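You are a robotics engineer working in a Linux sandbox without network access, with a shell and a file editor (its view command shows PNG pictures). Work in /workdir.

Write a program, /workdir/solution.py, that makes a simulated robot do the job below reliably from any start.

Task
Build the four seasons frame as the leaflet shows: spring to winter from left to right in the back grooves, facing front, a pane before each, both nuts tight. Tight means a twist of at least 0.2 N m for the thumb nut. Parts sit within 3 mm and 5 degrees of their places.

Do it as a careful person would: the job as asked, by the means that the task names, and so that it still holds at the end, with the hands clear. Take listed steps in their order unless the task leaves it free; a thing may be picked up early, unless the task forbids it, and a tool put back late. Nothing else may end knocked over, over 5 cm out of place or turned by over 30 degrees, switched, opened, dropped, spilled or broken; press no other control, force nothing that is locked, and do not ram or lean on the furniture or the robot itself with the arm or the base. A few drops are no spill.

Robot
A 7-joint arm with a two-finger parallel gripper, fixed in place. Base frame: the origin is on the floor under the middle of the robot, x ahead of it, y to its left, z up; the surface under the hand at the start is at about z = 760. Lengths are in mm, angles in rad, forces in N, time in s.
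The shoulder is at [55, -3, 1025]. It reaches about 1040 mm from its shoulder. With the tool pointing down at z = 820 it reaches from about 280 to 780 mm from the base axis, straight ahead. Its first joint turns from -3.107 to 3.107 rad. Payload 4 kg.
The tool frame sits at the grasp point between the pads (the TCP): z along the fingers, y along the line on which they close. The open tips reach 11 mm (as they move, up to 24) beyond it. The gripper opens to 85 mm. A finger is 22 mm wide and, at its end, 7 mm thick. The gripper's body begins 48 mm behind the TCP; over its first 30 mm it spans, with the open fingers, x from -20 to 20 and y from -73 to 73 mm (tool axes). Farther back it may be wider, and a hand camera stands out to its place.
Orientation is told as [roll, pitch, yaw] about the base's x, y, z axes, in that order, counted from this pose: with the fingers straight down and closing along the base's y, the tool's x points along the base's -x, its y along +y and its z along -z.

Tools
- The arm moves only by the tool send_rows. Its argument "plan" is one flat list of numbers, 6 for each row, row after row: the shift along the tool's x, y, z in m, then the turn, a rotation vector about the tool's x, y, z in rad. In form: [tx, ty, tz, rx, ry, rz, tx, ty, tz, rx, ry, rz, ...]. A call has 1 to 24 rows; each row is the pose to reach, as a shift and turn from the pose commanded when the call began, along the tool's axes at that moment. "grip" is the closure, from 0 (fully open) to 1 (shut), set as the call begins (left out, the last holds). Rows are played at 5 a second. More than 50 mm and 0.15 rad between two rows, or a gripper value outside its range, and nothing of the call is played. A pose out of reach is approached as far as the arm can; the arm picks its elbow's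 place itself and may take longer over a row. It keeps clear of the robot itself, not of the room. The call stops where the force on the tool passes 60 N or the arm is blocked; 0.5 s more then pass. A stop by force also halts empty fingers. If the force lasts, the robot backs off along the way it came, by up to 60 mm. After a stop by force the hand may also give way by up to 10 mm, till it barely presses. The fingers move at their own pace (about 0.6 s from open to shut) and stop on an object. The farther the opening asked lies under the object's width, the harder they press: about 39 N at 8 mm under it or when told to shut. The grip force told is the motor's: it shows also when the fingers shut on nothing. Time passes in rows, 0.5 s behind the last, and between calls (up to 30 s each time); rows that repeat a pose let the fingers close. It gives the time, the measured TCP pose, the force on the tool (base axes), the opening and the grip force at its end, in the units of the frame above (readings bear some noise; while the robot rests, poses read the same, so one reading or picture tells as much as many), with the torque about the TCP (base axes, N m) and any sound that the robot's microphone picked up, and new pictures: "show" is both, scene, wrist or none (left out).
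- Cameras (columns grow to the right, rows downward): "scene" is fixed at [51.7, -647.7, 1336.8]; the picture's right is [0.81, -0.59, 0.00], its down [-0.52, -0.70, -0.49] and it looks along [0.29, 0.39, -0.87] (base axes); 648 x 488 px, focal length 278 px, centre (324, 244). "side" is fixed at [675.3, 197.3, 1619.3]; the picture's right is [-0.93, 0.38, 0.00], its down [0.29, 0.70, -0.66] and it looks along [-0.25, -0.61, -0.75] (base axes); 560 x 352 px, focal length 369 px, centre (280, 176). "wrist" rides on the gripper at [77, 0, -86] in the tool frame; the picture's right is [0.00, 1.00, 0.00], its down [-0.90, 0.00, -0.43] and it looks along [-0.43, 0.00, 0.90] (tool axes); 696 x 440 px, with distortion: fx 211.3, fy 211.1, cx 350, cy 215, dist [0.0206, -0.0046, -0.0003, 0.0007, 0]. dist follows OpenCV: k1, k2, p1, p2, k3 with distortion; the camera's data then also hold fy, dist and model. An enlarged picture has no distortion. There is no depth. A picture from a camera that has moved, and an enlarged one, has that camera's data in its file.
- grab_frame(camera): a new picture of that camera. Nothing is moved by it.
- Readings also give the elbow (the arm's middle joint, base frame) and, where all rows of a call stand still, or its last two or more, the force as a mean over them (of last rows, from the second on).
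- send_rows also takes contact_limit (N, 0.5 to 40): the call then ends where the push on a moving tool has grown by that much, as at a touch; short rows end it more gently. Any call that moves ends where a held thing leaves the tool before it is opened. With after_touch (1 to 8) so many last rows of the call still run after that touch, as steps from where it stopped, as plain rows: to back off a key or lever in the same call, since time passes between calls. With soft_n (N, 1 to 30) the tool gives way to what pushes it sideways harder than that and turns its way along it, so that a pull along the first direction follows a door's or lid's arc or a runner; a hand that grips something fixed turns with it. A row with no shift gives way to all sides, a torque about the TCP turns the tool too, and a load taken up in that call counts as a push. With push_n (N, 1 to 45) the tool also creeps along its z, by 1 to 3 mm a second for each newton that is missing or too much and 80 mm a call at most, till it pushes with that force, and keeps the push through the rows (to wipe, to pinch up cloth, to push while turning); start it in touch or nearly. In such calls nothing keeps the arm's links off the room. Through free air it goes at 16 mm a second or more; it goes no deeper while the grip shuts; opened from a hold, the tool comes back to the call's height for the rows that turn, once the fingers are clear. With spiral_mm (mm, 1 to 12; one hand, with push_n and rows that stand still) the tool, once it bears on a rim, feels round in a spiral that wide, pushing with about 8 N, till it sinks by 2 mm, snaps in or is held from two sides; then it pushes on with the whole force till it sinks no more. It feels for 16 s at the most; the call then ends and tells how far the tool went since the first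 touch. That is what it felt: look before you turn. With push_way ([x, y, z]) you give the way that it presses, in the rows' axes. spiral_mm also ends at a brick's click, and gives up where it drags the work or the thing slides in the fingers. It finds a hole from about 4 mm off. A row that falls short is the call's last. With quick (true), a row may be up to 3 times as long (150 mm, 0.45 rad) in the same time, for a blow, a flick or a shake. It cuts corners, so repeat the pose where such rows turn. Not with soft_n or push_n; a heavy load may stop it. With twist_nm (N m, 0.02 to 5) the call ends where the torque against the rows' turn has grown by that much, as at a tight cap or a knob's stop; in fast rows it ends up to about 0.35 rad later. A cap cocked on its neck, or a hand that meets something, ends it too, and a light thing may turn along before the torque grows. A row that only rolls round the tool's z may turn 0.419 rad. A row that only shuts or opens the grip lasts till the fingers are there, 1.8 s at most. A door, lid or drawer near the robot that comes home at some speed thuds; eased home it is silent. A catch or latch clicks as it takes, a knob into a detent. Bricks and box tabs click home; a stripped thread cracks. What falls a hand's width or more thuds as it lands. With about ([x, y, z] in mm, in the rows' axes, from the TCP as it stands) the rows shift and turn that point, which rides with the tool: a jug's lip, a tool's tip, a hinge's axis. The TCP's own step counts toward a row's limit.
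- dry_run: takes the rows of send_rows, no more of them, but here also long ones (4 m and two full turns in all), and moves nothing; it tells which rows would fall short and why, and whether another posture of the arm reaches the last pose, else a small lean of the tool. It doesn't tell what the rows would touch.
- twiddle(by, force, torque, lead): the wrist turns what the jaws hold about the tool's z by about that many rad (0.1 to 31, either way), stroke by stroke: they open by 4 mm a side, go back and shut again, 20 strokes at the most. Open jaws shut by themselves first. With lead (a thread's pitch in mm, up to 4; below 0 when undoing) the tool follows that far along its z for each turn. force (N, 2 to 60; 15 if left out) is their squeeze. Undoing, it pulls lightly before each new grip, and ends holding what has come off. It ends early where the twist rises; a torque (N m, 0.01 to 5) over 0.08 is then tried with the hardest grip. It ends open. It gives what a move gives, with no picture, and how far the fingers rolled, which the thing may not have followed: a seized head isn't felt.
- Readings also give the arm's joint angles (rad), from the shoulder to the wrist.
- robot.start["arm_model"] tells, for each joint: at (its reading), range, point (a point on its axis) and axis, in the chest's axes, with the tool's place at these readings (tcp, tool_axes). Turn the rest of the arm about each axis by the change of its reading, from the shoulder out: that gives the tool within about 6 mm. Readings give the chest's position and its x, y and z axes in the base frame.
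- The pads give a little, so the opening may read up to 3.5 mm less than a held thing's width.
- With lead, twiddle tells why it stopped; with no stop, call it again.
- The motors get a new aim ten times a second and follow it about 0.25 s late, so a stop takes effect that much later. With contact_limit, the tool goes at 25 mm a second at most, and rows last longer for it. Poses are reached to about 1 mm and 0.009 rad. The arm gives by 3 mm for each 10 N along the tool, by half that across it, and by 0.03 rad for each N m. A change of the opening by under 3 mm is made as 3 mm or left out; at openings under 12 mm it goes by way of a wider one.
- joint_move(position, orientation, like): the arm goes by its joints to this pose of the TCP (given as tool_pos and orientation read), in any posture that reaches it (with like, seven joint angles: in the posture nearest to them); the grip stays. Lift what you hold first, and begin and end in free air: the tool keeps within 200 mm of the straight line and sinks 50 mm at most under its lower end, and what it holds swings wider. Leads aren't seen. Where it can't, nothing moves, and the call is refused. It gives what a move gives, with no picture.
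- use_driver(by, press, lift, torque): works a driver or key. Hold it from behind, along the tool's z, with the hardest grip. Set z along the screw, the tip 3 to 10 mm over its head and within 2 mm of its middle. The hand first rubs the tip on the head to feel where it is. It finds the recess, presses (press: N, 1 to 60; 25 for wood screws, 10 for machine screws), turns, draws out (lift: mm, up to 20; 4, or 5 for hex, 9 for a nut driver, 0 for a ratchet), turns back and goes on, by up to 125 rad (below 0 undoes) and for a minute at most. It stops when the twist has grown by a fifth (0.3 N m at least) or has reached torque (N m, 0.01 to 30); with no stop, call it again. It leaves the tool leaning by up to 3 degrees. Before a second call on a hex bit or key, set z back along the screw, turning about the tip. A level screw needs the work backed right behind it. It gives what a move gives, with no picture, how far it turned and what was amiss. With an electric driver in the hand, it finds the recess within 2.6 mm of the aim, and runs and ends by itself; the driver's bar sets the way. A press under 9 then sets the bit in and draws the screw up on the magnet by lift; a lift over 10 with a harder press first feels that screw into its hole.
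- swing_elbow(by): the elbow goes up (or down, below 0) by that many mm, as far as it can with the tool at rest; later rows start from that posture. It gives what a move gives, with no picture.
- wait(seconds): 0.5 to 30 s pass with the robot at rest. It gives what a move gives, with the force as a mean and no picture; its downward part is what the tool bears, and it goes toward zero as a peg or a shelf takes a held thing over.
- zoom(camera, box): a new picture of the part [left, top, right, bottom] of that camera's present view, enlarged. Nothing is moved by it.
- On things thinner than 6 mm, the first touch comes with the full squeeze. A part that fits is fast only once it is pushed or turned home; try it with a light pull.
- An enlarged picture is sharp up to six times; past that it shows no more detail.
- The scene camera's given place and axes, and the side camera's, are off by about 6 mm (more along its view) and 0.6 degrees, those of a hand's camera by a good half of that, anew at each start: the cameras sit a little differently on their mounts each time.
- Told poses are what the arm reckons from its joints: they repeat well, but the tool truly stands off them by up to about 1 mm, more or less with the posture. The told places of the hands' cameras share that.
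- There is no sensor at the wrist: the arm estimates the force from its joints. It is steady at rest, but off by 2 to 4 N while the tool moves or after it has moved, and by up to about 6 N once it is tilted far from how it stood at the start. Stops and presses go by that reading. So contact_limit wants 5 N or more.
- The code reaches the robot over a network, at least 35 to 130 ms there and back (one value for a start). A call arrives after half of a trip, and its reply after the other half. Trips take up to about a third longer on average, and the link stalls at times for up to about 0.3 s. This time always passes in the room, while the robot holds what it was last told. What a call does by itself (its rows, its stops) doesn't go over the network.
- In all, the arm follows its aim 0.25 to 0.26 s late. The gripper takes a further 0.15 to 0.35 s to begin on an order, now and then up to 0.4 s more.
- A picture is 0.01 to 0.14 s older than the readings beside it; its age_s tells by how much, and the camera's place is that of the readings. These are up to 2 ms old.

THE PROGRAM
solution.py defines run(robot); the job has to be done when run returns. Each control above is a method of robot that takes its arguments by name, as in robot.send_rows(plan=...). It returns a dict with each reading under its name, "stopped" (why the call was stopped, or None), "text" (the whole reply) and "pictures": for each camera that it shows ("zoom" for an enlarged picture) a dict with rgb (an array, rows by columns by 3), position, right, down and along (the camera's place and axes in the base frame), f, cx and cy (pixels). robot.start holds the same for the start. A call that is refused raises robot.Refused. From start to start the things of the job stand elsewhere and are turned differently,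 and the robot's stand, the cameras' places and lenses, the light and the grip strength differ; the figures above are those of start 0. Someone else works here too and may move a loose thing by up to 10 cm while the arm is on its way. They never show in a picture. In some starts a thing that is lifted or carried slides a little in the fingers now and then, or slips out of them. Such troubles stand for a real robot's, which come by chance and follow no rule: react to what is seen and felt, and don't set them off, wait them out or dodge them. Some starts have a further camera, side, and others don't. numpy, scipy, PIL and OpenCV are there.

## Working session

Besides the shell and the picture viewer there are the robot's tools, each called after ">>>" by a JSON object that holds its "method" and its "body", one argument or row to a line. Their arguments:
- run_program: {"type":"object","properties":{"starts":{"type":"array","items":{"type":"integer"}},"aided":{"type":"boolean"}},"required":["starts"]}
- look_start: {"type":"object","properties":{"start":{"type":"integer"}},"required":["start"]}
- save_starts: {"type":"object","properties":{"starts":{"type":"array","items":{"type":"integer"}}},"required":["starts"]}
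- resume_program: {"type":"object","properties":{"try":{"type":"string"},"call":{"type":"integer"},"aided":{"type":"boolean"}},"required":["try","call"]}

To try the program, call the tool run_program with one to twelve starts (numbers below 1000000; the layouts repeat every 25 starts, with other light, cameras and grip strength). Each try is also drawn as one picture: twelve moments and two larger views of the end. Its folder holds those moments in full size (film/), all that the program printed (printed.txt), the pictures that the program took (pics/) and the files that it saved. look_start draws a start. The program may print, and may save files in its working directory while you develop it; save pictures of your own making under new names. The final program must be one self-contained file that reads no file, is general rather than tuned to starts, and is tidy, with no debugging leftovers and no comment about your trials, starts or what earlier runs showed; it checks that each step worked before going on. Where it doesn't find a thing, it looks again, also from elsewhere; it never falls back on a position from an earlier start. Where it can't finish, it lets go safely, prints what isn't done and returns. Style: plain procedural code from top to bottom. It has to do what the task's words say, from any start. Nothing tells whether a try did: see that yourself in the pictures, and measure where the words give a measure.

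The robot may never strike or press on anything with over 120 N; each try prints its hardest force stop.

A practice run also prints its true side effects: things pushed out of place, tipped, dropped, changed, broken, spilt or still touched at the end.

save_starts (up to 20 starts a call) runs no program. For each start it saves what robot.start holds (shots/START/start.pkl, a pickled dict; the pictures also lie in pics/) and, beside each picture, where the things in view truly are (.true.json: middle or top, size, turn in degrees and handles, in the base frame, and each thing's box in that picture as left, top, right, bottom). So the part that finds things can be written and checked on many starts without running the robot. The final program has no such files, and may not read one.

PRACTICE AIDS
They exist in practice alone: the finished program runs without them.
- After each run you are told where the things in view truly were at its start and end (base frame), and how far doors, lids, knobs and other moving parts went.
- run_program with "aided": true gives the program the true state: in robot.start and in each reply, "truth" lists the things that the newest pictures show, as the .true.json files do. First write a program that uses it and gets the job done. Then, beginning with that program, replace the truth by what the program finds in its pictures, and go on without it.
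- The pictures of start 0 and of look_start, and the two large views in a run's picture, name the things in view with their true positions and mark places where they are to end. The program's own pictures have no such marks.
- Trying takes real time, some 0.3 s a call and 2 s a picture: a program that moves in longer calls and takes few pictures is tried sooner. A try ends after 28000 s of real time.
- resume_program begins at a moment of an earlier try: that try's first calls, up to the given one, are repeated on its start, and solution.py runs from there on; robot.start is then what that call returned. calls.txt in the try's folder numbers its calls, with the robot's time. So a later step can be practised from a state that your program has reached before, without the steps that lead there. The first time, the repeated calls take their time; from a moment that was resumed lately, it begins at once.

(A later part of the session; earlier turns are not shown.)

```bash
cd /workdir && sed -n 1480,2006p solution.py
```

```text
    return grips[np.isfinite(costs)], costs[np.isfinite(costs)]


def plan_regrasp(job, part, frame):
    """The best way to take a part as it lies and to set it down more handily: (grasp, width, rest), or None."""
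    best_cost, best = np.inf, None
    for kind in part["model"]["grips"]:
        grips, costs = possible_grips(job, part, frame, kind)
        if len(grips):
            more, rests = best_rests(job, part, frame, grips, kind[1])
            index = np.argmin(costs + more)
            if costs[index] + more[index] < best_cost:
                best_cost, best = costs[index] + more[index], (frame @ grips[index], kind[1], rests[index])
    return best


def plan_pinch(job, part, frame):
    """A less firm way to take a part, for moving it to the free table: (grasp, width), or None.

    The fingers may take it by its very end, and they close level even if it lies aslant between them.
    """
    shape = part["model"]
    middle, length = shape["bulk"].mean(1), np.argmax(np.ptp(shape["bulk"], axis=1))
    for axis, width, points, least in shape["grips"]:
        across, rise = frame[:3, axis], frame[2, axis]
        if abs(rise) < 0.42:
            turn = rot(np.cross(across, across * (1, 1, 0)) / np.sqrt(1 - rise ** 2))
            level = pose(apply(frame, middle) - (0, 0, abs(rise) * width / 2), turn @ frame[:3, :3]) @ pose(-middle)
            ends = [np.where(np.arange(3) == length, end, middle) for end in shape["bulk"][length] + (2, -2)]
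            for places in (points, ends):
                grips, costs = possible_grips(job, part, level, (axis, width, places, least))
                if len(grips):
                    return level @ grips[np.argmin(costs)], width * (1 - 0.25 * rise ** 2)
    return None


def lower(job, rest, height):
    """Lowers the held part from a height over rest until it bears on something, and takes the weight off again."""
    glide(job, [raised(rest, height) @ inv(job["held"])], 15)
    if touch(job, height + 6):
        follow(job, [raised(job["aim"], job["tool"][2, 3] - job["aim"][2, 3] + 0.3)] * 2)


def draw_back(job):
    """Draws the open hand back along its fingers, and up."""
    back = job["aim"] @ pose((0, 0, -APPROACH))
    follow(job, [back], 15)
    follow(job, [clear_above(job, back)])


def set_down(job, part, rest):
    """Carries the held part to a resting place, lets go of it there and draws the hand back."""
    for twin in part["model"]["twins"]:
        if part["model"] is PLATE and np.allclose(half_inserted(job, part) @ twin, rest):
            insert_plate(job, part, twin, 3.0)
            return
    measure_held(job, part, rest, 2.5)
    lower(job, rest, 4)
    release(job, job["width"] + PLAY)
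    part["set down"] = True
    draw_back(job)


def lay_down(job, part):
    """Lays the held part onto the free table just as it hangs."""
    frame = job["tool"] @ job["held"]
    points = np.r_[corners(part["model"], frame), apply(job["tool"], hand_balls(job["width"])[:6, :3])]
    rest = pose(free_table(job)[:3, 3] - (*points[:, :2].mean(0), points[:, 2].min())) @ frame
    travel(job, within_reach(job, raised(rest, 40) @ inv(job["held"])))
    lower(job, rest, 18)
    release(job, job["width"] + PLAY)
    draw_back(job)


def shove_moves(job, part, frame):
    """The level moves that are open to a part, those that bring it to the freest table first."""
    points, boxes = apply(frame, bulk_points(part["model"])), known_boxes(job)
    moves = []
    for angle, length in product(np.arange(12) * np.pi / 6, (15, 30, 60, 90)):
        way = rot_z(heading(job["base"]) + angle)[:, 0]
        swept = points + np.arange(5, length + 1, 2.5)[:, None, None] * way
        if box_gaps(swept + (0, 0, 1.5), boxes).min() > -0.5:
            ends = swept[-1] * (1, 1, 0) + (0, 0, TABLE_Z)
            room = sum(np.minimum(box_gaps(ends + (0, 0, height), boxes[1:]), enough).min()
                       for height, enough in ((3, 15), (14, 25), (75, 60)))
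            astray = max(abs(apply(inv(job["base"]), ends.mean(0))[1] - 10) - 112, 0)
            repeats = sum(max(way @ earlier, 0) ** 4 for earlier in part["shoved"])
            moves.append((room - 0.1 * length - 3 * astray - 10 * repeats, length * way))
    return [move for _, move in sorted(moves, key=lambda m: -m[0])]


def plan_shove(job, part, frame):
    """Where the shut fingers can go down beside a part, and the level move with which they can then shove it."""
    boxes, own = known_boxes(job), placed_boxes(part["model"], frame)
    points = apply(frame, bulk_points(part["model"]))
    hands, awkward = [], []
    slants = ((0, 0), (0, 0.25), (0, -0.25), (0, 0.5), (0.3, 0), (-0.3, 0))
    for turn, slant in product(np.radians(range(-150, 151, 15)), slants):
        hand = tool_pose((0, 0, 0), heading(job["base"]) + np.pi / 2 + turn) @ pose(axes=rot((*slant, 0)))
        tips = apply(hand, [(x, y, fingertip(0)) for x in (-11, 11) for y in (-7, 7)])
        hands.append(pose(-tips[tips[:, 2] < tips[:, 2].min() + 0.1].mean(0)) @ hand)
        awkward.append(0.1 * abs(turn) + 10 * np.linalg.norm(slant))
    for move in shove_moves(job, part, frame):
        way = move / np.linalg.norm(move)
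        aside, best_cost, best = (points - points.mean(0)) @ np.cross((0, 0, 1), way), np.inf, None
        lanes = [*range(-30, 31, 10), *(aside.min() + (4, 12, 18)), *(aside.max() - (4, 12, 18))]
        for lane, back, sink in product(lanes, (10, 15, 22), (0, 4, 9)):
            inside = points[np.abs(aside - lane) < 6]
            if len(inside):
                spot = inside[np.argmin(inside @ (way + (0, 0, 0.5)))] - back * way
                tools = pose((*spot[:2], max(spot[2] - sink, points[:, 2].min()))) @ np.array(hands)
                able = np.flatnonzero(workable(job, tools) & workable(job, pose(move) @ tools))
                for shift, things in [((0, 0, z), own + boxes) for z in (1.6, 12, 40)] + [
                        (share * (move + (back - 7) * way) + (0, 0, 1.6), boxes) for share in (1, 0.2, 0.4, 0.6, 0.8)]:
                    able = able[hand_gaps(pose(shift) @ tools[able], 0, things).min(1) > 1]
                for index in able:
                    cost = awkward[index] + 0.2 * abs(lane) - 0.2 * sink - 0.1 * back
                    if cost < best_cost:
                        best_cost, best = cost, (tools[index], move + (back - 7) * way)
        if best is not None:
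            return best
    raise Setback("a %s lies where the hand can't get at it" % part["name"])


def shove(job, part, frame):
    """Shoves a part that can't be gripped as it lies toward a freer place."""
    tool, move = plan_shove(job, part, frame)
    part["shoved"].append(move / np.linalg.norm(move))
    part["tried"].clear()
    travel(job, raised(tool, 30), grip=1.0)
    follow(job, [raised(tool, 8)], 5, contact_limit=8)
    if touch(job, job["aim"][2, 3] - tool[2, 3] + 3):
        tool = raised(tool, job["tool"][2, 3] - tool[2, 3] + 0.7)
    follow(job, [tool, tool])
    follow(job, [pose(move) @ tool], 4, contact_limit=10)
    follow(job, [pose(-4 * part["shoved"][-1] + (0, 0, 2)) @ job["aim"]])
    part["last seen"] = pose(move) @ frame


def make_handy(job, part, frame):
    """Brings a part that has fallen or is hard to reach a step nearer to its usual grip."""
    if len(part["tried"]) < 4:
        plan = plan_regrasp(job, part, frame)
        if plan is not None:
            grasp, width, rest = plan
            take(job, part, frame, grasp, width)
            set_down(job, part, rest)
            return
        plan = plan_pinch(job, part, frame)
        if plan is not None:
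            take(job, part, frame, *plan)
            lay_down(job, part)
            return
    shove(job, part, frame)


def nut_boxes(spots):
    return [box for spot in spots for box in placed_boxes(NUT, pose(spot + (0, 0, 8)))]


def lay_nut_flat(job, spots):
    """Sets the held nut down, as nearly upright as the hand can turn it, on a part of the post board free of spots."""
    held = job["held"]
    pitch = np.clip(np.arctan2(held[0, 2], -held[2, 2]), *NUT_PITCHES)
    tools, costs = [], []
    for y, turn, share in product((-10, -50, 30), np.radians(range(-150, 151, 30)), (1, 0.7, 0)):
        place = job["post board"] @ pose((0, y, 1.2))
        tool = tool_pose(place[:3, 3], bearing(place) + turn, share * pitch) @ pose(-nut_middle(held))
        tools.append(raised(tool, place[2, 3] - lowest_point(job, tool)))
        crowding = sum(max(60 - np.linalg.norm((place[:3, 3] - spot)[:2]), 0) for spot in spots)
        costs.append(crowding + 100 * (1 - share) * abs(pitch) + 0.1 * abs(turn))
    tool = tools[np.argmin(grasp_costs(job, tools, 2 * NUT_RADIUS, known_boxes(job) + nut_boxes(spots)) + costs)]
    travel(job, raised(tool, 18))
    follow(job, [tool, tool], 3, contact_limit=8)
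    release(job, 40)
    draw_back(job)


def put_away(job, part, plainly):
    """Sets down the held part: in a handy place if there is one, else as it hangs onto the free table."""
    if part["name"] == "nut":
        lay_nut_flat(job, [])
        return
    frame = job["tool"] @ job["held"]
    costs, rests = best_rests(job, part, frame, inv(job["held"])[None], job["hold width"])
    if np.isfinite(costs[0]) and not plainly:
        set_down(job, part, rests[0])
    else:
        lay_down(job, part)


def let_go(job):
    """After a setback: sets down what the fingers still hold and brings the hand clear."""
    for attempt in range(4):
        try:
            job["aim"] = job["tool"]
            if job["held"] is not None:
                put_away(job, job["part"], attempt > 0)
            else:
                set_opening(job, job["width"] + PLAY)
                draw_back(job)
            return
        except (Setback, job["robot"].Refused) as trouble:
            print("Setback while letting go:", trouble)


# ---------------------------------------------------------------- fitting the parts into the frame

def view_base(job, part, x):
    """A view of a stretch of the base, past the part in the fingers."""
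    view = look(job, apply(job["base"], list(product((x - 70, x + 70), (-34, 34), (0, 60)))), 5)
    cover = [(frame, limits + (-1.5, 1.5)) for frame, limits in placed_boxes(part["model"], job["tool"] @ job["held"])]
    return dict(view, boxes=view["boxes"] + cover)


def sight_base(job, part, x):
    """Measures the base anew where the part in the fingers is to go."""
    if not sight_assembly(job, "base", [view_base(job, part, x)], (1, 1, 0.3, 0.001, 0.001, 0.002)):
        raise gone(job, "base")
    return job["base"]


def insert_post(job, part):
    x = part["seat"][0, 3]
    sy = 1 if x >= 0 else -1
    for sx in (1, -1, 1, -1):
        held = measure_held(job, part, job["base"] @ pose((x, 21, 0)) @ QUARTER_TURN, 2.5)
        mouth = sight_base(job, part, x) @ pose((x, 0, 0)) @ QUARTER_TURN
        if enter_corner_first(job, held, mouth, (8 * sx, 3 * sy, 0), 0.35, (-0.21 * sy, 0.09 * sx, 0), 2.6):
            follow(job, [raised(job["aim"], -TENON)], 2, contact_limit=12)
            if height_over(job, held, mouth) < 1.5 - TENON:
                release(job, 28)
                part["set down"] = True
                glide(job, [raised(job["tool"], 70)])
                return
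    raise Setback("a post did not go into its mortise")


def insert_plate(job, part, twin, slack):
    """Slides a picture or a pane, turned as twin says, down its grooves as far as the hand has room, and lets go."""
    x, y = part["seat"][:2, 3]
    inward, opening = -np.sign(x), job["hold width"] + PLAY
    for side, slack in ((-inward, slack), (inward, slack), (-inward, 3.0), (inward, 3.0)):
        held = measure_held(job, part, job["base"] @ pose((x + inward * PITCH / 2, 0, POST_TOP)) @ twin, slack) @ twin
        base = sight_base(job, part, x)
        mouth = base @ pose((x, y, POST_TOP))
        if enter_corner_first(job, held, mouth, (side * PLATE_WIDTH / 2, 0, 0), 0.7, (0, side * 0.14, 0), 4.0):
            tools = [raised(job["tool"], -depth) for depth in np.arange(height_over(job, held, base) + 3)]
            gaps = hand_gaps(tools, opening, placed_boxes(assembly(job, "base"), base)).min(1)
            sink = np.sum(np.minimum.accumulate(gaps) > 2.5)
            start = job["tool"][2, 3]
            follow(job, [raised(job["aim"], -sink)], 5, contact_limit=10)
            if start - job["tool"][2, 3] > sink - 5:
                release(job, opening + 1)
                part.update({"last seen": base @ part["seat"] @ twin, "set down": True})
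                draw_back(job)
                return
    raise Setback("a %s did not go into its grooves" % part["name"])


def sight_studs(job, part):
    """Measures the base by both its ends, with the rail held aside where it hides nothing."""
    views = []
    for aside, x in (((-190, -70), -85), ((0, -98), 75)):
        travel(job, within_reach(job, job["base"] @ pose((*aside, STUD_TOP + 30)) @ inv(job["held"])))
        views.append(view_base(job, part, x))
    found = fit(views, BASE, job["base"], (1, 1, 0.3, 0.001, 0.001, 0.008), known_boxes(job))
    if found["quality"] < job["least quality"]:
        raise gone(job, "base")
    job["base"] = levelled(found["frame"], job["base"][2, 3])
    return job["base"]


def measure_rail(job):
    """Finds how the rail sits in the fingers, in which it may have slid or swung, by the outline of its near end."""
    views = [in_hand(job, look(job, apply(job["tool"], list(product((12, 108), (-20, 20), (-5, 12))))))]
    guesses = [swung(job, angle, (0, 0, drop)) for angle in (-0.2, 0, 0.2) for drop in (0, 8)]
    rough = max((fit(views, RAIL_END, guess, (5, 0.6, 4, 0.002, 0.08, 0.002)) for guess in guesses), key=evidence)
    moved = np.linalg.norm(difference(job["held"], rough["frame"])[:3]) > 5
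    guess = rough["frame"] if moved else job["held"]
    job["held"] = fit(views, RAIL_END, guess, (3, 0.4, 0.5, 0.002, 0.005, 0.001))["frame"]
    return job["held"]


def lay_rail(job, part):
    """Lowers the rail onto the studs. If its hidden end misses, it is tried a little to either side."""
    stud = pose((STUD_X, 0, STUD_TOP))
    for turn in (0, 0.007, -0.007, 0, 0.012, -0.012):
        base = sight_studs(job, part)
        held = measure_rail(job)
        over = base @ stud @ pose((0, 0, STUD_TOP), rot_z(turn)) @ inv(stud) @ inv(held)
        travel(job, raised(over, 30))
        align(job, raised(over, 7), held[:3, 3])
        follow(job, [raised(job["aim"], POST_TOP - STUD_TOP - 12)], 1.5, contact_limit=8)
        if height_over(job, held, base) < POST_TOP + 5:
            release(job, 46)
            part["set down"] = True
            draw_back(job)
            return
    raise Setback("the rail did not go onto the studs")


def at_seat(job, part, frame):
    """Whether a part with this pose is in its seat."""
    twins = part["model"]["twins"][:{"picture": 1, "post": 2}.get(part["name"], 4)]
    misses = [difference(job["base"] @ part["seat"], frame @ twin) for twin in twins]
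    return any(np.abs(miss[:3]).max() < 2.4 and np.abs(miss[3:]).max() < 0.06 for miss in misses)


def looks_seated(job, part):
    """Looks at a part's seat and tells whether the part is in it."""
    base, spread = job["base"], (1, 1, 3, 0.01, 0.01, 0.01)
    if part["model"] is PLATE:
        travel(job, camera_pose(job, apply(base, (part["seat"][0, 3] + 30, -90, 250)), heading(base)))
    elif part["model"] is RAIL:
        travel(job, camera_pose(job, apply(base, (0, -8, 290)), heading(base) + np.pi / 2, 0.4))
        spread = (1.5, 2, 6, 0.01, 0.05, 0.012)
    frame, boxes = base @ part["seat"], known_boxes(job, part)
    view = look(job, corners(part["model"], frame))
    found = fit([view], part["model"], frame, spread, boxes)
    if part["name"] == "picture" and likeness(part, [view], frame, boxes) < 0.5:
        return False
    return found["quality"] > 0.35 and at_seat(job, part, found["frame"])


def fit_part(job, part):
    """One attempt at a post, picture, pane or the rail, wherever it is. Tells whether it is now in its seat."""
    if part["seat"] is None:
        read_seasons(job)
    frame = sight_stored(job, part) if part["state"] == "stored" else find_loose(job, part)
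    for other in [part] if part["name"] == "picture" else job["parts"]:
        if other["name"] == part["name"] and other["state"] != "built" and at_seat(job, other, frame):
            part["seat"], other["seat"] = other["seat"], part["seat"]
            return True
    if part["name"] != "picture" and abs(wrap(heading(frame) - bearing(frame))) > 2.5:
        frame = frame @ part["model"]["twins"][1]
    grasp = usual_grasp(job, part, frame) if len(part["tried"]) < 2 else None
    if grasp is None:
        make_handy(job, part, frame)
        return False
    take(job, part, frame, grasp, USUAL_GRIPS[part["name"]][1])
    if part["name"] == "post":
        insert_post(job, part)
    elif part["name"] == "rail":
        lay_rail(job, part)
    else:
        insert_plate(job, part, np.eye(4), 0.6)
    return looks_seated(job, part)


# ---------------------------------------------------------------- the thumb nuts

def nut_grasp(job, part, nut, spots):
    """The best tool pose on a nut's wheel, or None. It is chosen so that the hand can then tip the nut upright."""
    axis = apply(nut, [(0, 0, -z) for z in np.arange(0.5, WHEEL_HEIGHT)])
    tip, floor = fingertip(2 * NUT_RADIUS), corners(NUT, nut)[:, 2].min()
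    tools, costs = [], []
    for turn, pitch, aside, lift in product(np.radians(range(-160, 161, 10)), np.radians(range(-44, 45, 4)),
                                            (0, -7, 7), (0, 3)):
        tool = tool_pose(axis.mean(0), bearing(nut) + turn, pitch) @ pose((aside, 0, NUT_GRIP - WHEEL_HEIGHT / 2 - tip))
        if abs(tool[:3, 1] @ nut[:3, 2]) < 0.2:
            tool = raised(tool, lift + max(floor + 1.5 - apply(tool, [(-11, 0, tip), (11, 0, tip)])[:, 2].min(), 0))
            held, line = inv(tool) @ nut, apply(inv(tool), axis)
            covered = np.sum((np.abs(line[:, 0]) < 10.5) & (line[:, 2] < tip - 0.5))
            slant = np.arctan2(held[0, 2], -held[2, 2])
            if covered >= 3:
                tools.append(tool)
                costs.append(0.1 * abs(turn) + 0.2 * abs(aside) + 20 * abs(held[1, 2]) + 20 / covered
                             + 10 * (abs(slant) > 0.05) + 25 * abs(slant - np.clip(slant, *NUT_PITCHES)))
    costs += grasp_costs(job, tools, 2 * NUT_RADIUS, known_boxes(job) + nut_boxes(spots)) + repeat_costs(part, tools)
    return tools[np.argmin(costs)] if np.isfinite(costs.min()) and len(part["tried"]) < 4 else None


def take_nut(job, part):
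    """Grips a loose nut by its wheel and tells whether it is held squarely. If not, it is left lying more handily."""
    nut, spots = find_nut(job)
    grasp = nut_grasp(job, part, nut, spots)
    if grasp is None:
        shove(job, part, nut)
        return False
    travel(job, within_reach(job, grasp @ pose((0, 0, -APPROACH))), grip=closure(2 * NUT_RADIUS + PLAY))
    found = fit([look(job, around(nut_middle(nut), 25))], NUT, nut, (1, 1, 0.5, 0.01, 0.01, 0), known_boxes(job))
    if found["count"] > 20 and found["quality"] < 0.3:
        part["tried"].append(grasp)
        raise Setback("a thumb nut is no longer where it was")
    close_on(job, part, grasp, 2 * NUT_RADIUS)
    held = inv(job["tool"]) @ nut
    job.update({"held": held, "hold width": 2 * NUT_RADIUS - 2})
    glide(job, [raised(job["aim"], 20)], 10)
    if lean(nut) > 0.05 or -held[2, 2] < np.cos(0.05):
        lay_nut_flat(job, spots)
        return False
    job["held"] = pose((held[0, 3], 0, held[2, 3]), np.diag([1.0, -1, -1]))
    return True


def stud_top(job, part):
    return job["base"] @ pose((part["seat"][0, 3], 0, STUD_TOP))


def set_nut_on_stud(job, part):
    for _ in range(5):
        hover = raised(stud_top(job, part), NUT_HEIGHT + 32) @ inv(job["held"])
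        travel(job, hover)
        view = look(job, around(apply(job["tool"] @ job["held"], (0, 0, 0)), 20))
        held = job["held"] = fit([in_hand(job, view)], NUT, job["held"], (2, 0.5, 1.2, 0.01, 0.05, 0))["frame"]
        sight_base(job, part, part["seat"][0, 3] - 20)
        stud = stud_top(job, part)
        align(job, raised(stud, NUT_HEIGHT + 4) @ inv(held), held[:3, 3])
        touch(job, 14)
        if height_over(job, held, stud) > NUT_HEIGHT - 2:
            follow(job, [job["aim"]] * 2, push_n=8, spiral_mm=2.5)
            job["aim"] = job["tool"]
        if height_over(job, held, stud) < NUT_HEIGHT - 2:
            job["held"] = None
            return
    raise Setback("a thumb nut did not go onto its stud")


def twiddle(job, angle, torque, **options):
    """Turns the nut between the fingers down its thread. Tells whether the twist rose before the angle was done."""
    reply = note(job, job["robot"].twiddle(by=angle, lead=THREAD_PITCH, torque=torque, **options))
    job["aim"] = job["tool"]
    return "twist" in str(reply["stopped"])


def over_stud(job, part, height):
    """The tool pose that grips a nut whose top is this high above its stud's top."""
    stud = stud_top(job, part)
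    return tool_pose(apply(stud, (0, 0, height + fingertip(2 * NUT_RADIUS) - NUT_GRIP)), heading(stud))


def nut_height(job, part):
    """Looks at a stud from above. Tells how far its nut's top lies over its own, or None if it has no nut."""
    stud = stud_top(job, part)
    travel(job, over_stud(job, part, NUT_HEIGHT + 22), grip=closure(44))
    found = fit([look(job, around(stud[:3, 3], 28))], NUT, raised(stud, 7), (0.5, 0.5, 4, 0.005, 0.005, 0))
    return found["frame"][2, 3] - stud[2, 3] if found["quality"] > 0.35 else None


def screw_down(job, part, stopped):
    """Turns the nut on a stud down until it bears on the rail, then tightens it. Tells whether that worked."""
    for _ in range(8):
        height = nut_height(job, part)
        if height is None:
            return False
        glide(job, [over_stud(job, part, height + 8)], 15, grip=closure(36))
        align(job, over_stud(job, part, height), (0, 0, fingertip(2 * NUT_RADIUS)))
        if stopped and height < NUT_TOP - STUD_TOP + 2.2:
            twiddle(job, 1.0, FINAL_TORQUE, force=60)
            glide(job, [raised(job["aim"], 50)], grip=closure(44))
            return True
        stopped = twiddle(job, 31.0, RUN_DOWN_TORQUE)
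    return False


def fit_nut(job, part):
    """One attempt at a thumb nut. Tells whether it is now tight."""
    if part["state"] == "stored" or nut_height(job, part) is None:
        if not take_nut(job, part):
            return False
        part["state"] = "loose"
        set_nut_on_stud(job, part)
        twiddle(job, 6.0, RUN_DOWN_TORQUE)
    return screw_down(job, part, part["state"] == "built")


# ---------------------------------------------------------------- the whole job

def find_work(job):
    """Finds the base and the boards, and calibrates the hand's camera on the base."""
    for _ in range(3):
        try:
            job["missing"] = list(ASSEMBLIES)
            survey(job)
            if job["base"][:2, 1] @ job["base"][:2, 3] < 0:
                job["base"] = turned_round(job["base"])
            calibrate(job)
            return
        except Setback as trouble:
            print("Setback:", trouble)
    raise Setback("the kit was not found")


def install(job, part):
    """Works at one part until it is in its place, starting afresh from what is seen after each setback."""
    job["part"] = part
    attempt = fit_nut if part["name"] == "nut" else fit_part
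    for _ in range(18):
        try:
            if job["missing"]:
                survey(job)
            if attempt(job, part):
                part["state"] = "built"
                return
        except (Setback, job["robot"].Refused) as trouble:
            print("Setback:", trouble)
            let_go(job)
    raise Setback("a %s could not be fitted" % part["name"])


def build(job):
    """Fits all parts in order, then tightens the first nut once more, since the second has drawn the rail down."""
    for part in job["parts"]:
        if part["state"] != "built":
            install(job, part)
    install(job, job["parts"][-2])
    travel(job, survey_pose(bearing(job["base"])))


def run(robot):
    start = robot.start
    job = {"robot": robot, "parts": kit_parts(), "held": None, "correction": np.eye(4), "least quality": 0.3,
           "lens": start["pictures"]["wrist"],
           "shoulder": np.add(start["arm_model"]["point"][1], start["chest position"])}
    note(job, start)
    job["aim"] = job["tool"]
    job["mount"] = inv(job["tool"]) @ picture_frame(job["lens"])
    try:
        find_work(job)
        build(job)
        print("The frame is built and both nuts are tight.")
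    except (Setback, robot.Refused) as trouble:
        print("Stopped:", trouble)
        let_go(job)
        left = [part["name"] for part in job["parts"] if part["state"] != "built"]
        print("Not done:", ", ".join(left) or "tightening the first nut once more and bringing the hand clear")
```

```bash
cd /workdir && cat dev/pc.py; cat dev/build.sh; cat dev/resume.py; cat dev/hook.py; awk 'NR>=403 && NR<=560 {printf "%s:%s:%s ", $1,$2,substr($4,1,1)}' runs/041_start1033/calls.txt; echo; ls runs/041_start1033/pics | sed -n 230,300p | tr '\n' ' '
```

```text
# pc.py RUNDIRPREFIX call,call,... -> /tmp/a.png
import sys,glob,cv2,numpy as np,json
run=glob.glob('/workdir/runs/%s*'%sys.argv[1])[0]
calls=[int(l.split()[0]) for l in open(run+'/calls.txt') if 'zoom' in l]
pics=sorted(glob.glob(run+'/pics/*_zoom.png'),key=lambda p:int(p.split('/')[-1].split('_')[0]))
print(len(calls),len(pics))
ims=[cv2.imread(pics[calls.index(int(c))]) for c in sys.argv[2].split(',')]
ims+=[0*ims[0]]*(len(ims)%2)
cv2.imwrite('/tmp/a.png',np.vstack([np.hstack(ims[i:i+2]) for i in range(0,len(ims),2)]))
#!/bin/bash
cd /workdir
cat dev/p0_head.py dev/p1_vision.py dev/p1b_search.py dev/p2_motion.py dev/p3_find.py dev/p4_take.py dev/p5_job.py > solution.py
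if [ "$1" != final ]; then cat dev/dbg.py dev/hook.py $1 >> solution.py; else python3 dev/strip.py; fi
python3 -c "import ast;ast.parse(open('/workdir/solution.py').read())"
import sys,glob,base64,subprocess,os
run=glob.glob('/workdir/runs/%s*'%sys.argv[1])[0]
subprocess.run(['bash','/workdir/dev/build.sh']+sys.argv[3:],check=True)
d=open(run+'/state_%s.pkl'%sys.argv[2],'rb').read()
open('/workdir/solution.py','a').write('\nRESUME = %r\n'%base64.b64encode(d))
print(os.path.basename(run),sys.argv[2])


# ---- development hooks
import pickle, sys, time, builtins
_log = open('log.txt', 'w', buffering=1)
def print(*a):
    if str(a[0]).startswith(('Setback', '!')): a = a + ('[%d]' % _C[0].n,)
    builtins.print(*a, file=_log)
    if str(a[0]).startswith(('SETBACK', 'Stopped', 'In doubt', 'The')): builtins.print(*a)
def truth_nut(job, stud):
    T = job['robot'].grab_frame(camera='wrist').get('truth') or []
    return [(t['centre'], t['yaw']) for t in T if t['name'] == 'thumb nut' and np.linalg.norm(np.array(t['centre']) - stud[:3, 3]) < 20]
np.set_printoptions(suppress=True, linewidth=200)
_C = []; _fit = fit; _n = [0]; _LOG = []
def fit(views, part, guess, spread, others=()):
    r = _fit(views, part, guess, spread, others)
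    _n[0] += 1
    who = sys._getframe(1).f_code.co_name
    if who in ('match_nut', '<genexpr>', 'match'):
        _n[0] -= 1
        return r
    return report(who, views, part, guess, spread, others, r)
_match_nut = match_nut
def match_nut(job, views, centre):
    slack = 3
    t = time.process_time()
    r = _match_nut(job, views, centre)
    _n[0] += 1
    report('match_nut %.1fs %s' % (time.process_time() - t, r is not None), views, NUT, pose(centre), slack, (), _fit(views, NUT, pose(centre) if r is None else r, [.01]*3+[0]*3))
    return r
def report(who, views, part, guess, spread, others, r):
    print('  fit%03d %s q=%.2f n=%d' % (_n[0], who, r['quality'], r['count']), r['frame'][:3, 3].round(1), 'yaw %.1f lean %.1f' % (np.degrees(heading(r['frame'])), np.degrees(lean(r['frame']))), 'd', (difference(guess, r['frame'])*[1,1,1,57.3,57.3,57.3]).round(1))
    for i, v in enumerate(views):
        cv2.imwrite('fit%03d_%d.jpg' % (_n[0], i), draw(v, part, r, i)[..., ::-1], [cv2.IMWRITE_JPEG_QUALITY, 85])
    pickle.dump(dict(views=[dict({k: x for k, x in v.items() if k not in ('features', 'rgb')}, png=cv2.imencode('.png', v['rgb'])[1]) for v in views], part=part, guess=guess, spread=spread, others=others, frame=r['frame']), open('fit%03d.pkl' % _n[0], 'wb'))
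    return r
_note = note
def note(job, reply):
    job['reply'] = reply
    for line in reply['text'].split('\n'):
        if not line.startswith(('time', 'tool_pos', 'orient', 'ft_f', 'mean f', 'wrist_t', 'width', 'grasp_f', 'joint', 'elbow', 'chest')):
            print('  [%.0f s, call %d] %s' % (reply['time'], getattr(job['robot'], 'n', 0), line[:140]))
    return _note(job, reply)
def trace(job, tag, frame=None):
    print('  %s t=%.0f' % (tag, job['reply']['time']), '' if frame is None else (difference(np.eye(4), frame)*[1,1,1,57.3,57.3,57.3]).round(1), 'F', job['reply']['ft_force'], 'w', job['width'])
class Counted:
    def __init__(self, robot, n=0):
        _C[:] = [self]; self._r = robot; self.n = n; self.start = robot.start; self.Refused = robot.Refused; self.last = robot.start
    def __getattr__(self, name):
        f = getattr(self._r, name)
        def g(**k):
            self.last = f(**k)
            self.n += 1
            return self.last
        return g
def checkpoint(job):
    n = job['robot'].n
    lens = dict(job['lens'], rgb=job['lens']['rgb'].shape)
    pickle.dump(dict({k: v for k, v in job.items() if k not in ('robot', 'reply')}, lens=lens, n=n, fits=_n[0]), open('state_%d.pkl' % n, 'wb'))
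    print('== checkpoint call', n, 't', job['reply']['time'], ''.join(p['state'][0] for p in job['parts']))
def truth_in(job, part, frame):
    T = job['robot'].last.get('truth')
    if not T: return None
    T = T['things'] if isinstance(T, dict) else T
    c = apply(frame, part['model']['boxes'][-1][1].mean(1)); T = [t for t in T if 'board' not in t['name']] or T
    if part['name'] == 'post': c = apply(frame, (0, 0, 51))
    if part['name'] == 'nut': c = nut_middle(frame)
    t = min(T, key=lambda t: np.linalg.norm(np.array(t['centre']) - c))
    return t['name'], (frame[:3, :3].T @ (np.array(t['centre']) - c)).round(1), t['yaw'], t['tilt']
_run = run
def run(robot):
    if 'RESUME' in globals():
        import base64
        job = pickle.loads(base64.b64decode(RESUME))
        job['robot'] = Counted(robot, job['n']); _n[0] = job['fits']
        job['lens']['rgb'] = np.zeros(job['lens']['rgb'], np.uint8)
        job['reply'] = robot.start
        return guarded(globals().get('experiment', build), job, job['robot'])
    c = Counted(robot)
    return guarded(_run, c, c)
def guarded(f, arg, c):
    try:
        f(arg)
        print('ALL DONE')
    except Setback as e:
        import traceback
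        print('SETBACK at call', c.n, e, [fr.name for fr in traceback.extract_tb(e.__traceback__)])
        for cam in ('wrist', 'scene'):
            r = c.grab_frame(camera=cam)
def debug(*a):
    print('  #', *a)
403:679.8:s 404:685.2:s 405:686.5:s 406:686.6:z 407:691.5:s 408:692.5:s 409:693.8:s 410:693.9:z 411:696.2:s 412:698.2:s 413:699.9:s 414:701.1:s 415:702.4:s 416:708.4:s 417:709.6:s 418:709.8:z 419:711.8:s 420:711.9:z 421:714.0:s 422:714.1:z 423:726.5:s 424:729.2:s 425:730.4:s 426:731.7:s 427:732.9:s 428:737.7:s 429:737.9:z 430:740.1:s 431:740.2:z 432:740.5:z 433:742.6:s 434:743.8:s 435:746.7:s 436:749.1:s 437:749.2:z 438:751.5:s 439:751.6:z 440:755.8:s 441:755.9:z 442:761.5:s 443:762.5:s 444:763.9:s 445:764.0:z 446:766.1:s 447:768.5:s 448:769.5:s 449:770.5:s 450:771.8:s 451:773.2:s 452:774.4:s 453:779.1:s 454:779.2:z 455:780.0:z 456:783.9:s 457:784.0:z 458:786.0:s 459:786.2:z 460:788.2:s 461:788.3:z 462:800.8:s 463:803.4:s 464:804.6:s 465:805.7:s 466:806.9:s 467:812.0:s 468:812.1:z 469:814.4:s 470:814.5:z 471:814.7:z 472:816.8:s 473:818.0:s 474:819.0:s 475:820.1:s 476:825.1:s 477:826.6:s 478:827.8:s 479:828.6:s 480:833.0:s 481:833.2:z 482:835.7:s 483:835.8:z 484:837.9:s 485:838.0:z 486:840.0:s 487:840.2:z 488:854.8:s 489:857.5:s 490:858.9:s 491:859.7:s 492:861.0:s 493:865.8:s 494:866.1:z 495:870.3:s 496:871.4:s 497:872.6:s 498:872.8:z 499:873.8:s 500:875.9:s 501:876.9:s 502:877.9:s 503:879.1:s 504:880.4:s 505:881.6:s 506:884.9:s 507:885.0:z 508:887.0:s 509:887.2:z 510:889.2:s 511:889.3:z 512:902.8:s 513:905.5:s 514:906.7:s 515:907.9:s 516:909.2:s 517:914.0:s 518:914.1:z 519:916.4:s 520:916.5:z 521:916.8:z 522:918.8:s 523:920.0:s 524:921.0:s 525:922.0:s 526:927.1:s 527:928.7:s 528:930.1:s 529:931.0:s 530:935.4:s 531:935.5:z 532:938.0:s 533:938.2:z 534:940.2:s 535:940.3:z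 536:942.4:s 537:942.5:z 538:957.1:s 539:959.8:s 540:960.8:s 541:961.6:s 542:962.8:s 543:967.7:s 544:967.8:z 545:972.1:s 546:973.1:s 547:974.4:s 548:974.5:z 549:975.6:s 550:977.6:s 551:978.6:s 552:979.6:s 553:980.9:s 554:982.1:s 555:983.3:s 556:986.2:s 557:986.3:z 558:988.4:s 559:988.5:z 560:990.6:s 
496_zoom.png 506_zoom.json 506_zoom.png 507_zoom.json 507_zoom.png 509_zoom.json 509_zoom.png 511_zoom.json 511_zoom.png 513_zoom.json 513_zoom.png 521_zoom.json 521_zoom.png 523_zoom.json 523_zoom.png 524_zoom.json 524_zoom.png 534_zoom.json 534_zoom.png 536_zoom.json 536_zoom.png 538_zoom.json 538_zoom.png 540_zoom.json 540_zoom.png 548_zoom.json 548_zoom.png 552_zoom.json 552_zoom.png 561_zoom.json 561_zoom.png 563_zoom.json 563_zoom.png 565_zoom.json 565_zoom.png 573_zoom.json 573_zoom.png 575_zoom.json 575_zoom.png 576_zoom.json 576_zoom.png 586_zoom.json 586_zoom.png 588_zoom.json 588_zoom.png 590_zoom.json 590_zoom.png 592_zoom.json 592_zoom.png 600_zoom.json 600_zoom.png 604_zoom.json 604_zoom.png 613_zoom.json 613_zoom.png 615_zoom.json 615_zoom.png 617_zoom.json 617_zoom.png 625_zoom.json 625_zoom.png 627_zoom.json 627_zoom.png 628_zoom.json 628_zoom.png 633_zoom.json 633_zoom.png 635_zoom.json 635_zoom.png 636_zoom.json 636_zoom.png 
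```

```bash
cd /workdir && awk '{t=$2; if (t-p>25) print $1, p, t, $4; p=t}' runs/041_start1027/calls.txt; echo; awk '{t=$2; if (t-p>25) print $1, p, t, $4; p=t}' runs/041_start1024/calls.txt; awk 'NR>=370 {printf "%s:%s:%s ", $1,$2,substr($4,1,1)}' runs/041_start1027/calls.txt
```

```text
330 503.2 534.8 twiddle
335 538.8 601.0 twiddle
344 632.2 693.8 twiddle
352 724.0 789.9 twiddle
381 841.2 872.6 twiddle
388 878.5 938.8 twiddle
395 946.5 1007.4 twiddle
400 1013.4 1082.7 twiddle
405 1087.3 1156.2 twiddle
412 1162.9 1229.5 twiddle
417 1234.1 1303.5 twiddle
422 1308.2 1369.5 twiddle
432 1402.9 1437.5 twiddle
443 1451.6 1513.6 twiddle
448 1518.8 1599.0 twiddle

330 505.9 537.6 twiddle
335 541.5 603.2 twiddle
340 609.8 671.5 twiddle
345 678.1 715.7 twiddle
371 766.6 797.9 twiddle
376 801.9 862.6 twiddle
381 868.4 928.9 twiddle
386 934.7 964.0 twiddle
370:825.4:z 371:828.0:s 372:829.0:s 373:830.1:s 374:831.3:s 375:836.2:s 376:836.3:z 377:836.4:z 378:837.9:s 379:840.1:s 380:841.2:s 381:872.6:t 382:874.4:s 383:874.4:z 384:875.6:s 385:876.6:s 386:877.6:s 387:878.5:s 388:938.8:t 389:942.3:s 390:942.4:z 391:943.6:s 392:944.6:s 393:945.6:s 394:946.5:s 395:1007.4:t 396:1010.9:s 397:1011.0:z 398:1012.4:s 399:1013.4:s 400:1082.7:t 401:1085.0:s 402:1085.1:z 403:1086.3:s 404:1087.3:s 405:1156.2:t 406:1158.6:s 407:1158.8:z 408:1160.0:s 409:1161.0:s 410:1161.9:s 411:1162.9:s 412:1229.5:t 413:1231.8:s 414:1231.9:z 415:1233.1:s 416:1234.1:s 417:1303.5:t 418:1305.9:s 419:1305.9:z 420:1307.2:s 421:1308.2:s 422:1369.5:t 423:1370.8:s 424:1388.5:j 425:1394.4:s 426:1398.7:s 427:1398.8:z 428:1400.0:s 429:1401.0:s 430:1402.0:s 431:1402.9:s 432:1437.5:t 433:1441.1:s 434:1441.2:z 435:1442.6:s 436:1445.9:j 437:1447.5:s 438:1447.5:z 439:1448.7:s 440:1449.7:s 441:1450.7:s 442:1451.6:s 443:1513.6:t 444:1516.6:s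 445:1516.6:z 446:1517.8:s 447:1518.8:s 448:1599.0:t 449:1602.6:s 450:1602.7:z 451:1603.9:s 452:1604.8:s 453:1611.8:t 454:1613.0:s 455:1615.9:s 456:1616.0:z 457:1617.4:s 458:1617.5:z 459:1618.7:s 460:1619.7:s 461:1626.6:t 462:1627.8:s 463:1633.3:s 464:1634.4:s 
```

```bash
cd /workdir && awk 'NR>=270 && NR<=403 {printf "%s:%s:%s ", $1,$2,substr($4,1,1)}' runs/041_start1033/calls.txt; echo; python dev/pc.py 041_start1033 332,334,335,343
```

```text
270:430.9:s 271:432.1:s 272:433.6:s 273:434.4:s 274:436.2:s 275:436.4:z 276:440.2:s 277:440.4:z 278:442.9:s 279:445.5:s 280:446.8:s 281:448.0:s 282:451.8:s 283:451.9:z 284:456.7:s 285:457.7:s 286:458.9:s 287:459.0:z 288:459.2:z 289:460.7:s 290:461.8:s 291:463.2:s 292:464.6:s 293:466.4:s 294:469.1:s 295:470.5:s 296:471.7:s 297:472.5:s 298:474.4:s 299:474.5:z 300:478.0:s 301:478.1:z 302:480.4:s 303:483.0:s 304:484.2:s 305:485.5:s 306:488.9:s 307:489.0:z 308:493.8:s 309:494.8:s 310:496.1:s 311:496.2:z 312:496.3:z 313:497.9:s 314:498.9:s 315:500.3:s 316:501.9:s 317:503.8:s 318:506.4:s 319:507.7:s 320:508.9:s 321:509.9:s 322:511.7:s 323:511.8:z 324:516.7:s 325:516.8:z 326:519.3:s 327:522.0:s 328:523.2:s 329:524.4:s 330:525.6:s 331:530.5:s 332:530.6:z 333:532.9:s 334:533.0:z 335:533.2:z 336:535.2:s 337:536.4:s 338:541.4:s 339:542.7:s 340:543.9:s 341:544.7:s 342:549.2:s 343:549.3:z 344:551.6:s 345:551.7:z 346:553.8:s 347:553.9:z 348:556.2:s 349:556.3:z 350:570.0:s 351:572.6:s 352:574.2:s 353:575.1:s 354:576.3:s 355:581.2:s 356:581.3:z 357:585.9:s 358:586.9:s 359:588.1:s 360:588.3:z 361:589.3:s 362:591.3:s 363:592.3:s 364:593.4:s 365:594.6:s 366:596.0:s 367:597.3:s 368:599.9:s 369:600.0:z 370:602.1:s 371:602.2:z 372:604.2:s 373:604.4:z 374:615.6:s 375:618.2:s 376:619.5:s 377:620.7:s 378:621.9:s 379:626.8:s 380:626.9:z 381:629.1:s 382:629.2:z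 383:629.5:z 384:631.4:s 385:632.6:s 386:637.7:s 387:639.5:s 388:640.8:s 389:641.6:s 390:646.0:s 391:646.1:z 392:648.6:s 393:648.8:z 394:650.8:s 395:650.9:z 396:653.0:s 397:653.1:z 398:668.6:s 399:671.3:s 400:672.3:s 401:673.1:s 402:674.4:s 403:679.8:s 
202 202
```

View /tmp/a.png

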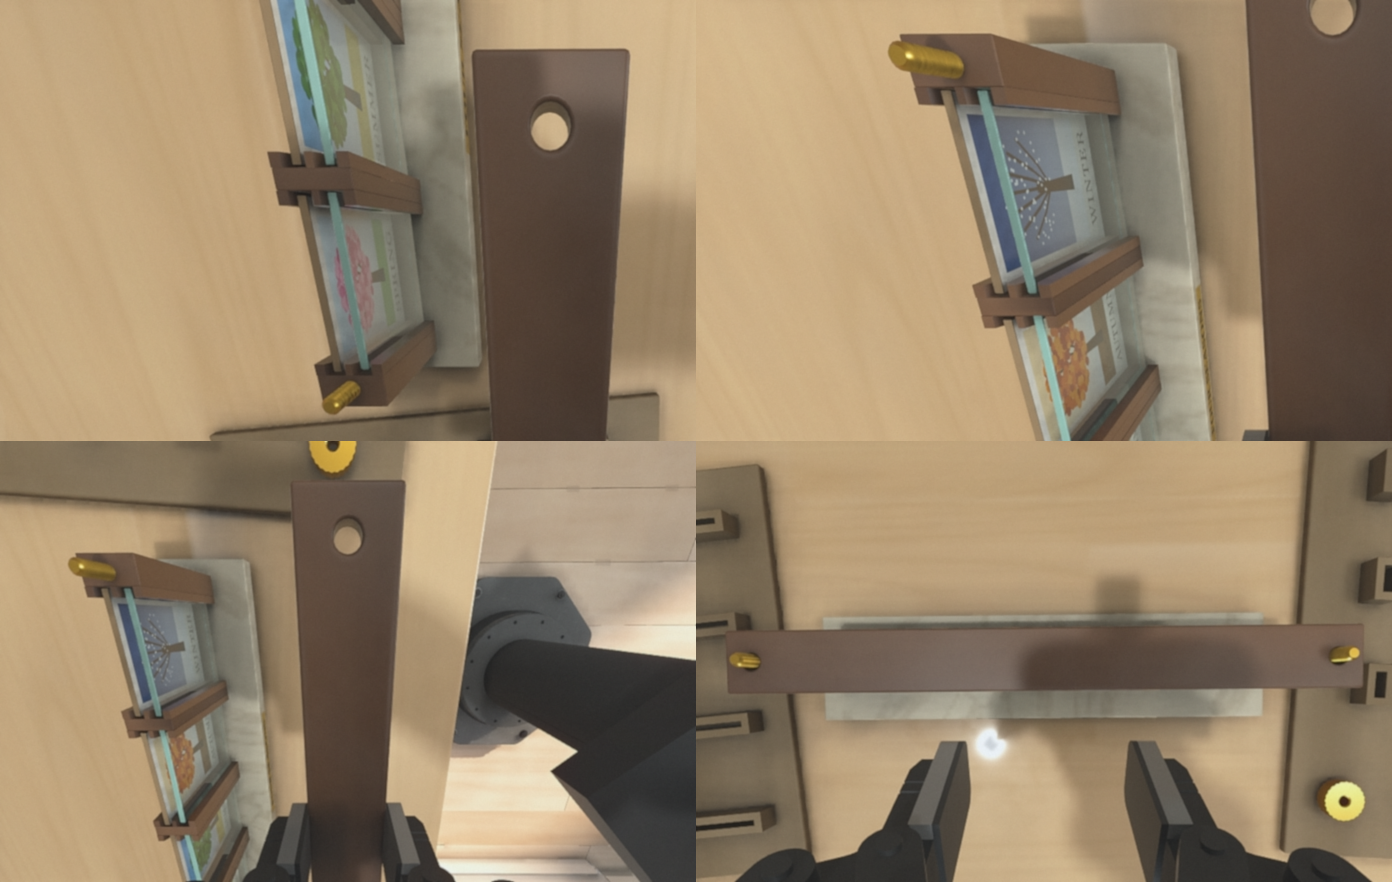

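```bash
cd /workdir; cat dev/off.py; sed -n '/^def look(/,/^def [a-z_]*(/p' solution.py; sed -n '/^def calibrate(/,/^def [a-z_]*(/p' solution.py; grep -n "^RAIL\|^def rail_model\|^STUD\|^POST_TOP\|^NUT" -A1 solution.py | head -50; sed -n '/^def rail_model(/,/^def [a-z_]*(/p' solution.py
```

```text
import sys,pickle,glob,time
sys.path.insert(0,'/workdir/dev')
src=''.join(open('/workdir/dev/'+f).read() for f in ('p0_head.py','p1_vision.py','p1b_search.py','p2_motion.py','p3_find.py','p4_take.py','p5_job.py','dbg.py'))
exec(src)
from mont import mont
np.set_printoptions(suppress=True,linewidth=200)
def debug(*a): print('  #',*a)
def load(run,n):
    d=pickle.load(open(glob.glob('/workdir/runs/%s*/fit%03d.pkl'%(run,n))[0],'rb'))
    vs=[]
    for v in d['views']:
        rgb=cv2.imdecode(v['png'],1)
        w=make_view(dict(rgb=rgb,f=v['f'],cx=v['centre'][0]+.5,cy=v['centre'][1]+.5),v['frame'],v['boxes']); vs.append(w)
    d['views']=vs
    return d
def load_pic(path):
    import json
    j=json.load(open(path[:-4]+'.json')); j['rgb']=cv2.imread(path)[...,::-1].copy()
    return make_view(j,picture_frame(j))
def job_at(run,call):
    job=pickle.load(open(glob.glob('/workdir/runs/%s/state_%d.pkl'%(run,call))[0],'rb'))
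    for p in job['parts']:
        p['model']={'post':POST,'picture':PLATE,'pane':PLATE,'rail':RAIL,'nut':NUT}[p['name']]
    return job
def trace(*a): pass
def look(job, points=None, margin=12):
    """A view from the hand's camera, enlarged as far as it still shows these points."""
    lens = job["lens"]
    size = np.array(lens["rgb"].shape[1::-1], float)
    centre, half = size / 2, size / 2
    if points is not None:
        eye = {"frame": job["tool"] @ job["mount"] @ job["correction"], "f": lens["f"],
               "centre": np.array([lens["cx"], lens["cy"]])}
        pixels = np.clip(project(eye, points), 0, size)
        low, high = pixels.min(0) - margin, pixels.max(0) + margin
        half = size / 2 * np.clip(np.max((high - low) / size), 1 / 6, 1)
        centre = np.clip((low + high) / 2, half, size - half)
    box = np.r_[centre - half, centre + half].tolist()
    picture = job["robot"].zoom(camera="wrist", box=box)["pictures"]["zoom"]
    return make_view(picture, picture_frame(picture) @ job["correction"], hand_boxes(job["tool"], job["width"]))


def in_hand(job, view):
def calibrate(job):
    """Views the base from several sides, and works out its pose and how the hand's camera truly sits."""
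    base = job["base"]
    sightings = []
    for spot, turn, pitch in (((0, 0, 230), 1.57, 0.0), ((0, 0, 175), 3.0, 0.0), ((0, -60, 190), 1.57, -0.35),
                              ((-70, 0, 160), 0.0, 0.0), ((40, 0, 175), -0.9, 0.0), ((-30, 0, 260), 0.0, 0.3),
                              ((60, 0, 170), 0.0, -0.3)):
        azimuth = heading(job["base"]) + turn
        glide(job, [tool_pose(apply(base, spot), azimuth, pitch)])
        view = look(job, corners(BASE, base))
        found = fit([view], BASE, base, (5, 5, 3, 0.008, 0.008, 0.015))
        if found["quality"] > 0.35:
            sightings.append((view, found))
    if len(sightings) < 5:
        raise Setback("the base was not seen well enough")

    def misses(x):
        parts = [x / (3, 3, 3, 0.006, 0.006, 0.006, 10, 10, 0.5, 0.001, 0.001, 0.1)]
        for view, found in sightings:
            pieces = found["pieces"]
            corrected = dict(view, frame=shifted(view["frame"], x[:6]))
            seen = project(corrected, apply(shifted(base, x[6:]), pieces["points"]))
            miss = ((seen - found["matches"]) * pieces["normal"]).sum(1) / pieces["scale"]
            parts.append(miss * np.sqrt(found["support"]) / 0.5)
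        return np.concatenate(parts)

    x = least_squares(misses, np.zeros(12), loss="soft_l1", x_scale="jac").x
    job["correction"] = shifted(job["correction"], x[:6])
    job["base"] = levelled(shifted(base, x[6:]), base[2, 3])


def patch_colour(view, frame, xs, zs):
23:POST_TOP = 88.0
24-POST_LENGTH = 102.0
--
26:STUD_X = 128.7
27:STUD_TOP = 108.0
28-PLATE_WIDTH, PLATE_HEIGHT = 56.0, 86.0
29:RAIL_LENGTH, RAIL_WIDTH, RAIL_HEIGHT = 280.0, 28.0, 10.0
30:NUT_RADIUS, NUT_HEIGHT, WHEEL_HEIGHT = 12.75, 13.0, 9.0
31:NUT_TOP = POST_TOP + RAIL_HEIGHT + NUT_HEIGHT
32-THREAD_PITCH = 1.0
33:NUT_GRIP = 8.5
34-RUN_DOWN_TORQUE, FINAL_TORQUE = 0.3, 0.45
--
51:NUT_PITCHES = (-0.7, 1.08)
52-FRONT_EYES = ((-120, -110, 0.44), (-120, 110, 0.44), (10, 0, 0.3))
--
214:def rail_model():
215-    """Origin: the middle of its underside. Its edges are rounded, and so dark that only a share of them shows."""
--
248:RAIL_END = model([((55, y, 9.3), (138, y, 9.3)) for y in (-14, 14)] + [((140, -13, 9.3), (140, 13, 9.3))], [])
249-ASSEMBLIES = {"base": BASE, "post board": post_board_model(), "plate board": plate_board_model()}
def rail_model():
    """Origin: the middle of its underside. Its edges are rounded, and so dark that only a share of them shows."""
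    size = (-RAIL_LENGTH / 2, RAIL_LENGTH / 2, -RAIL_WIDTH / 2, RAIL_WIDTH / 2, 0, RAIL_HEIGHT)
    holes = [e for x in (-STUD_X, STUD_X) for z in (0, RAIL_HEIGHT) for e in circle(x, 0, z, 4.0, 12)]
    shape = model(box_edges(*size) + holes, [size])
    points = [(x, 0, RAIL_HEIGHT / 2) for x in range(-90, 91, 30)]
    return with_grips(dict(shape, clarity=0.8), size, (1, RAIL_WIDTH, points, 3.5), (2, RAIL_HEIGHT, points, 0))


def nut_model():
```

```bash
cd /workdir && python dev/pc.py 041_start1027 383,390,406,419,427,434 && python -c "
import cv2
a=cv2.imread('/tmp/a.png');cv2.imwrite('/tmp/a.png',cv2.resize(a,None,fx=.75,fy=.75,interpolation=cv2.INTER_AREA))"
```

```text
106 106Traceback (most recent call last):
  File "/workdir/dev/pc.py", line 7, in <module>
    ims=[cv2.imread(pics[calls.index(int(c))]) for c in sys.argv[2].split(',')]
                         ~~~~~~~~~~~^^^^^^^^
ValueError: 406 is not in list
```

View /tmp/a.png

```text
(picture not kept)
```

```bash
cd /workdir && python dev/pc.py 041_start1027 383,390,407,419,427,434,438,445 && python -c "
import cv2
a=cv2.imread('/tmp/a.png');cv2.imwrite('/tmp/a.png',cv2.resize(a,None,fx=.6,fy=.6,interpolation=cv2.INTER_AREA))"
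```

```text
106 106
```

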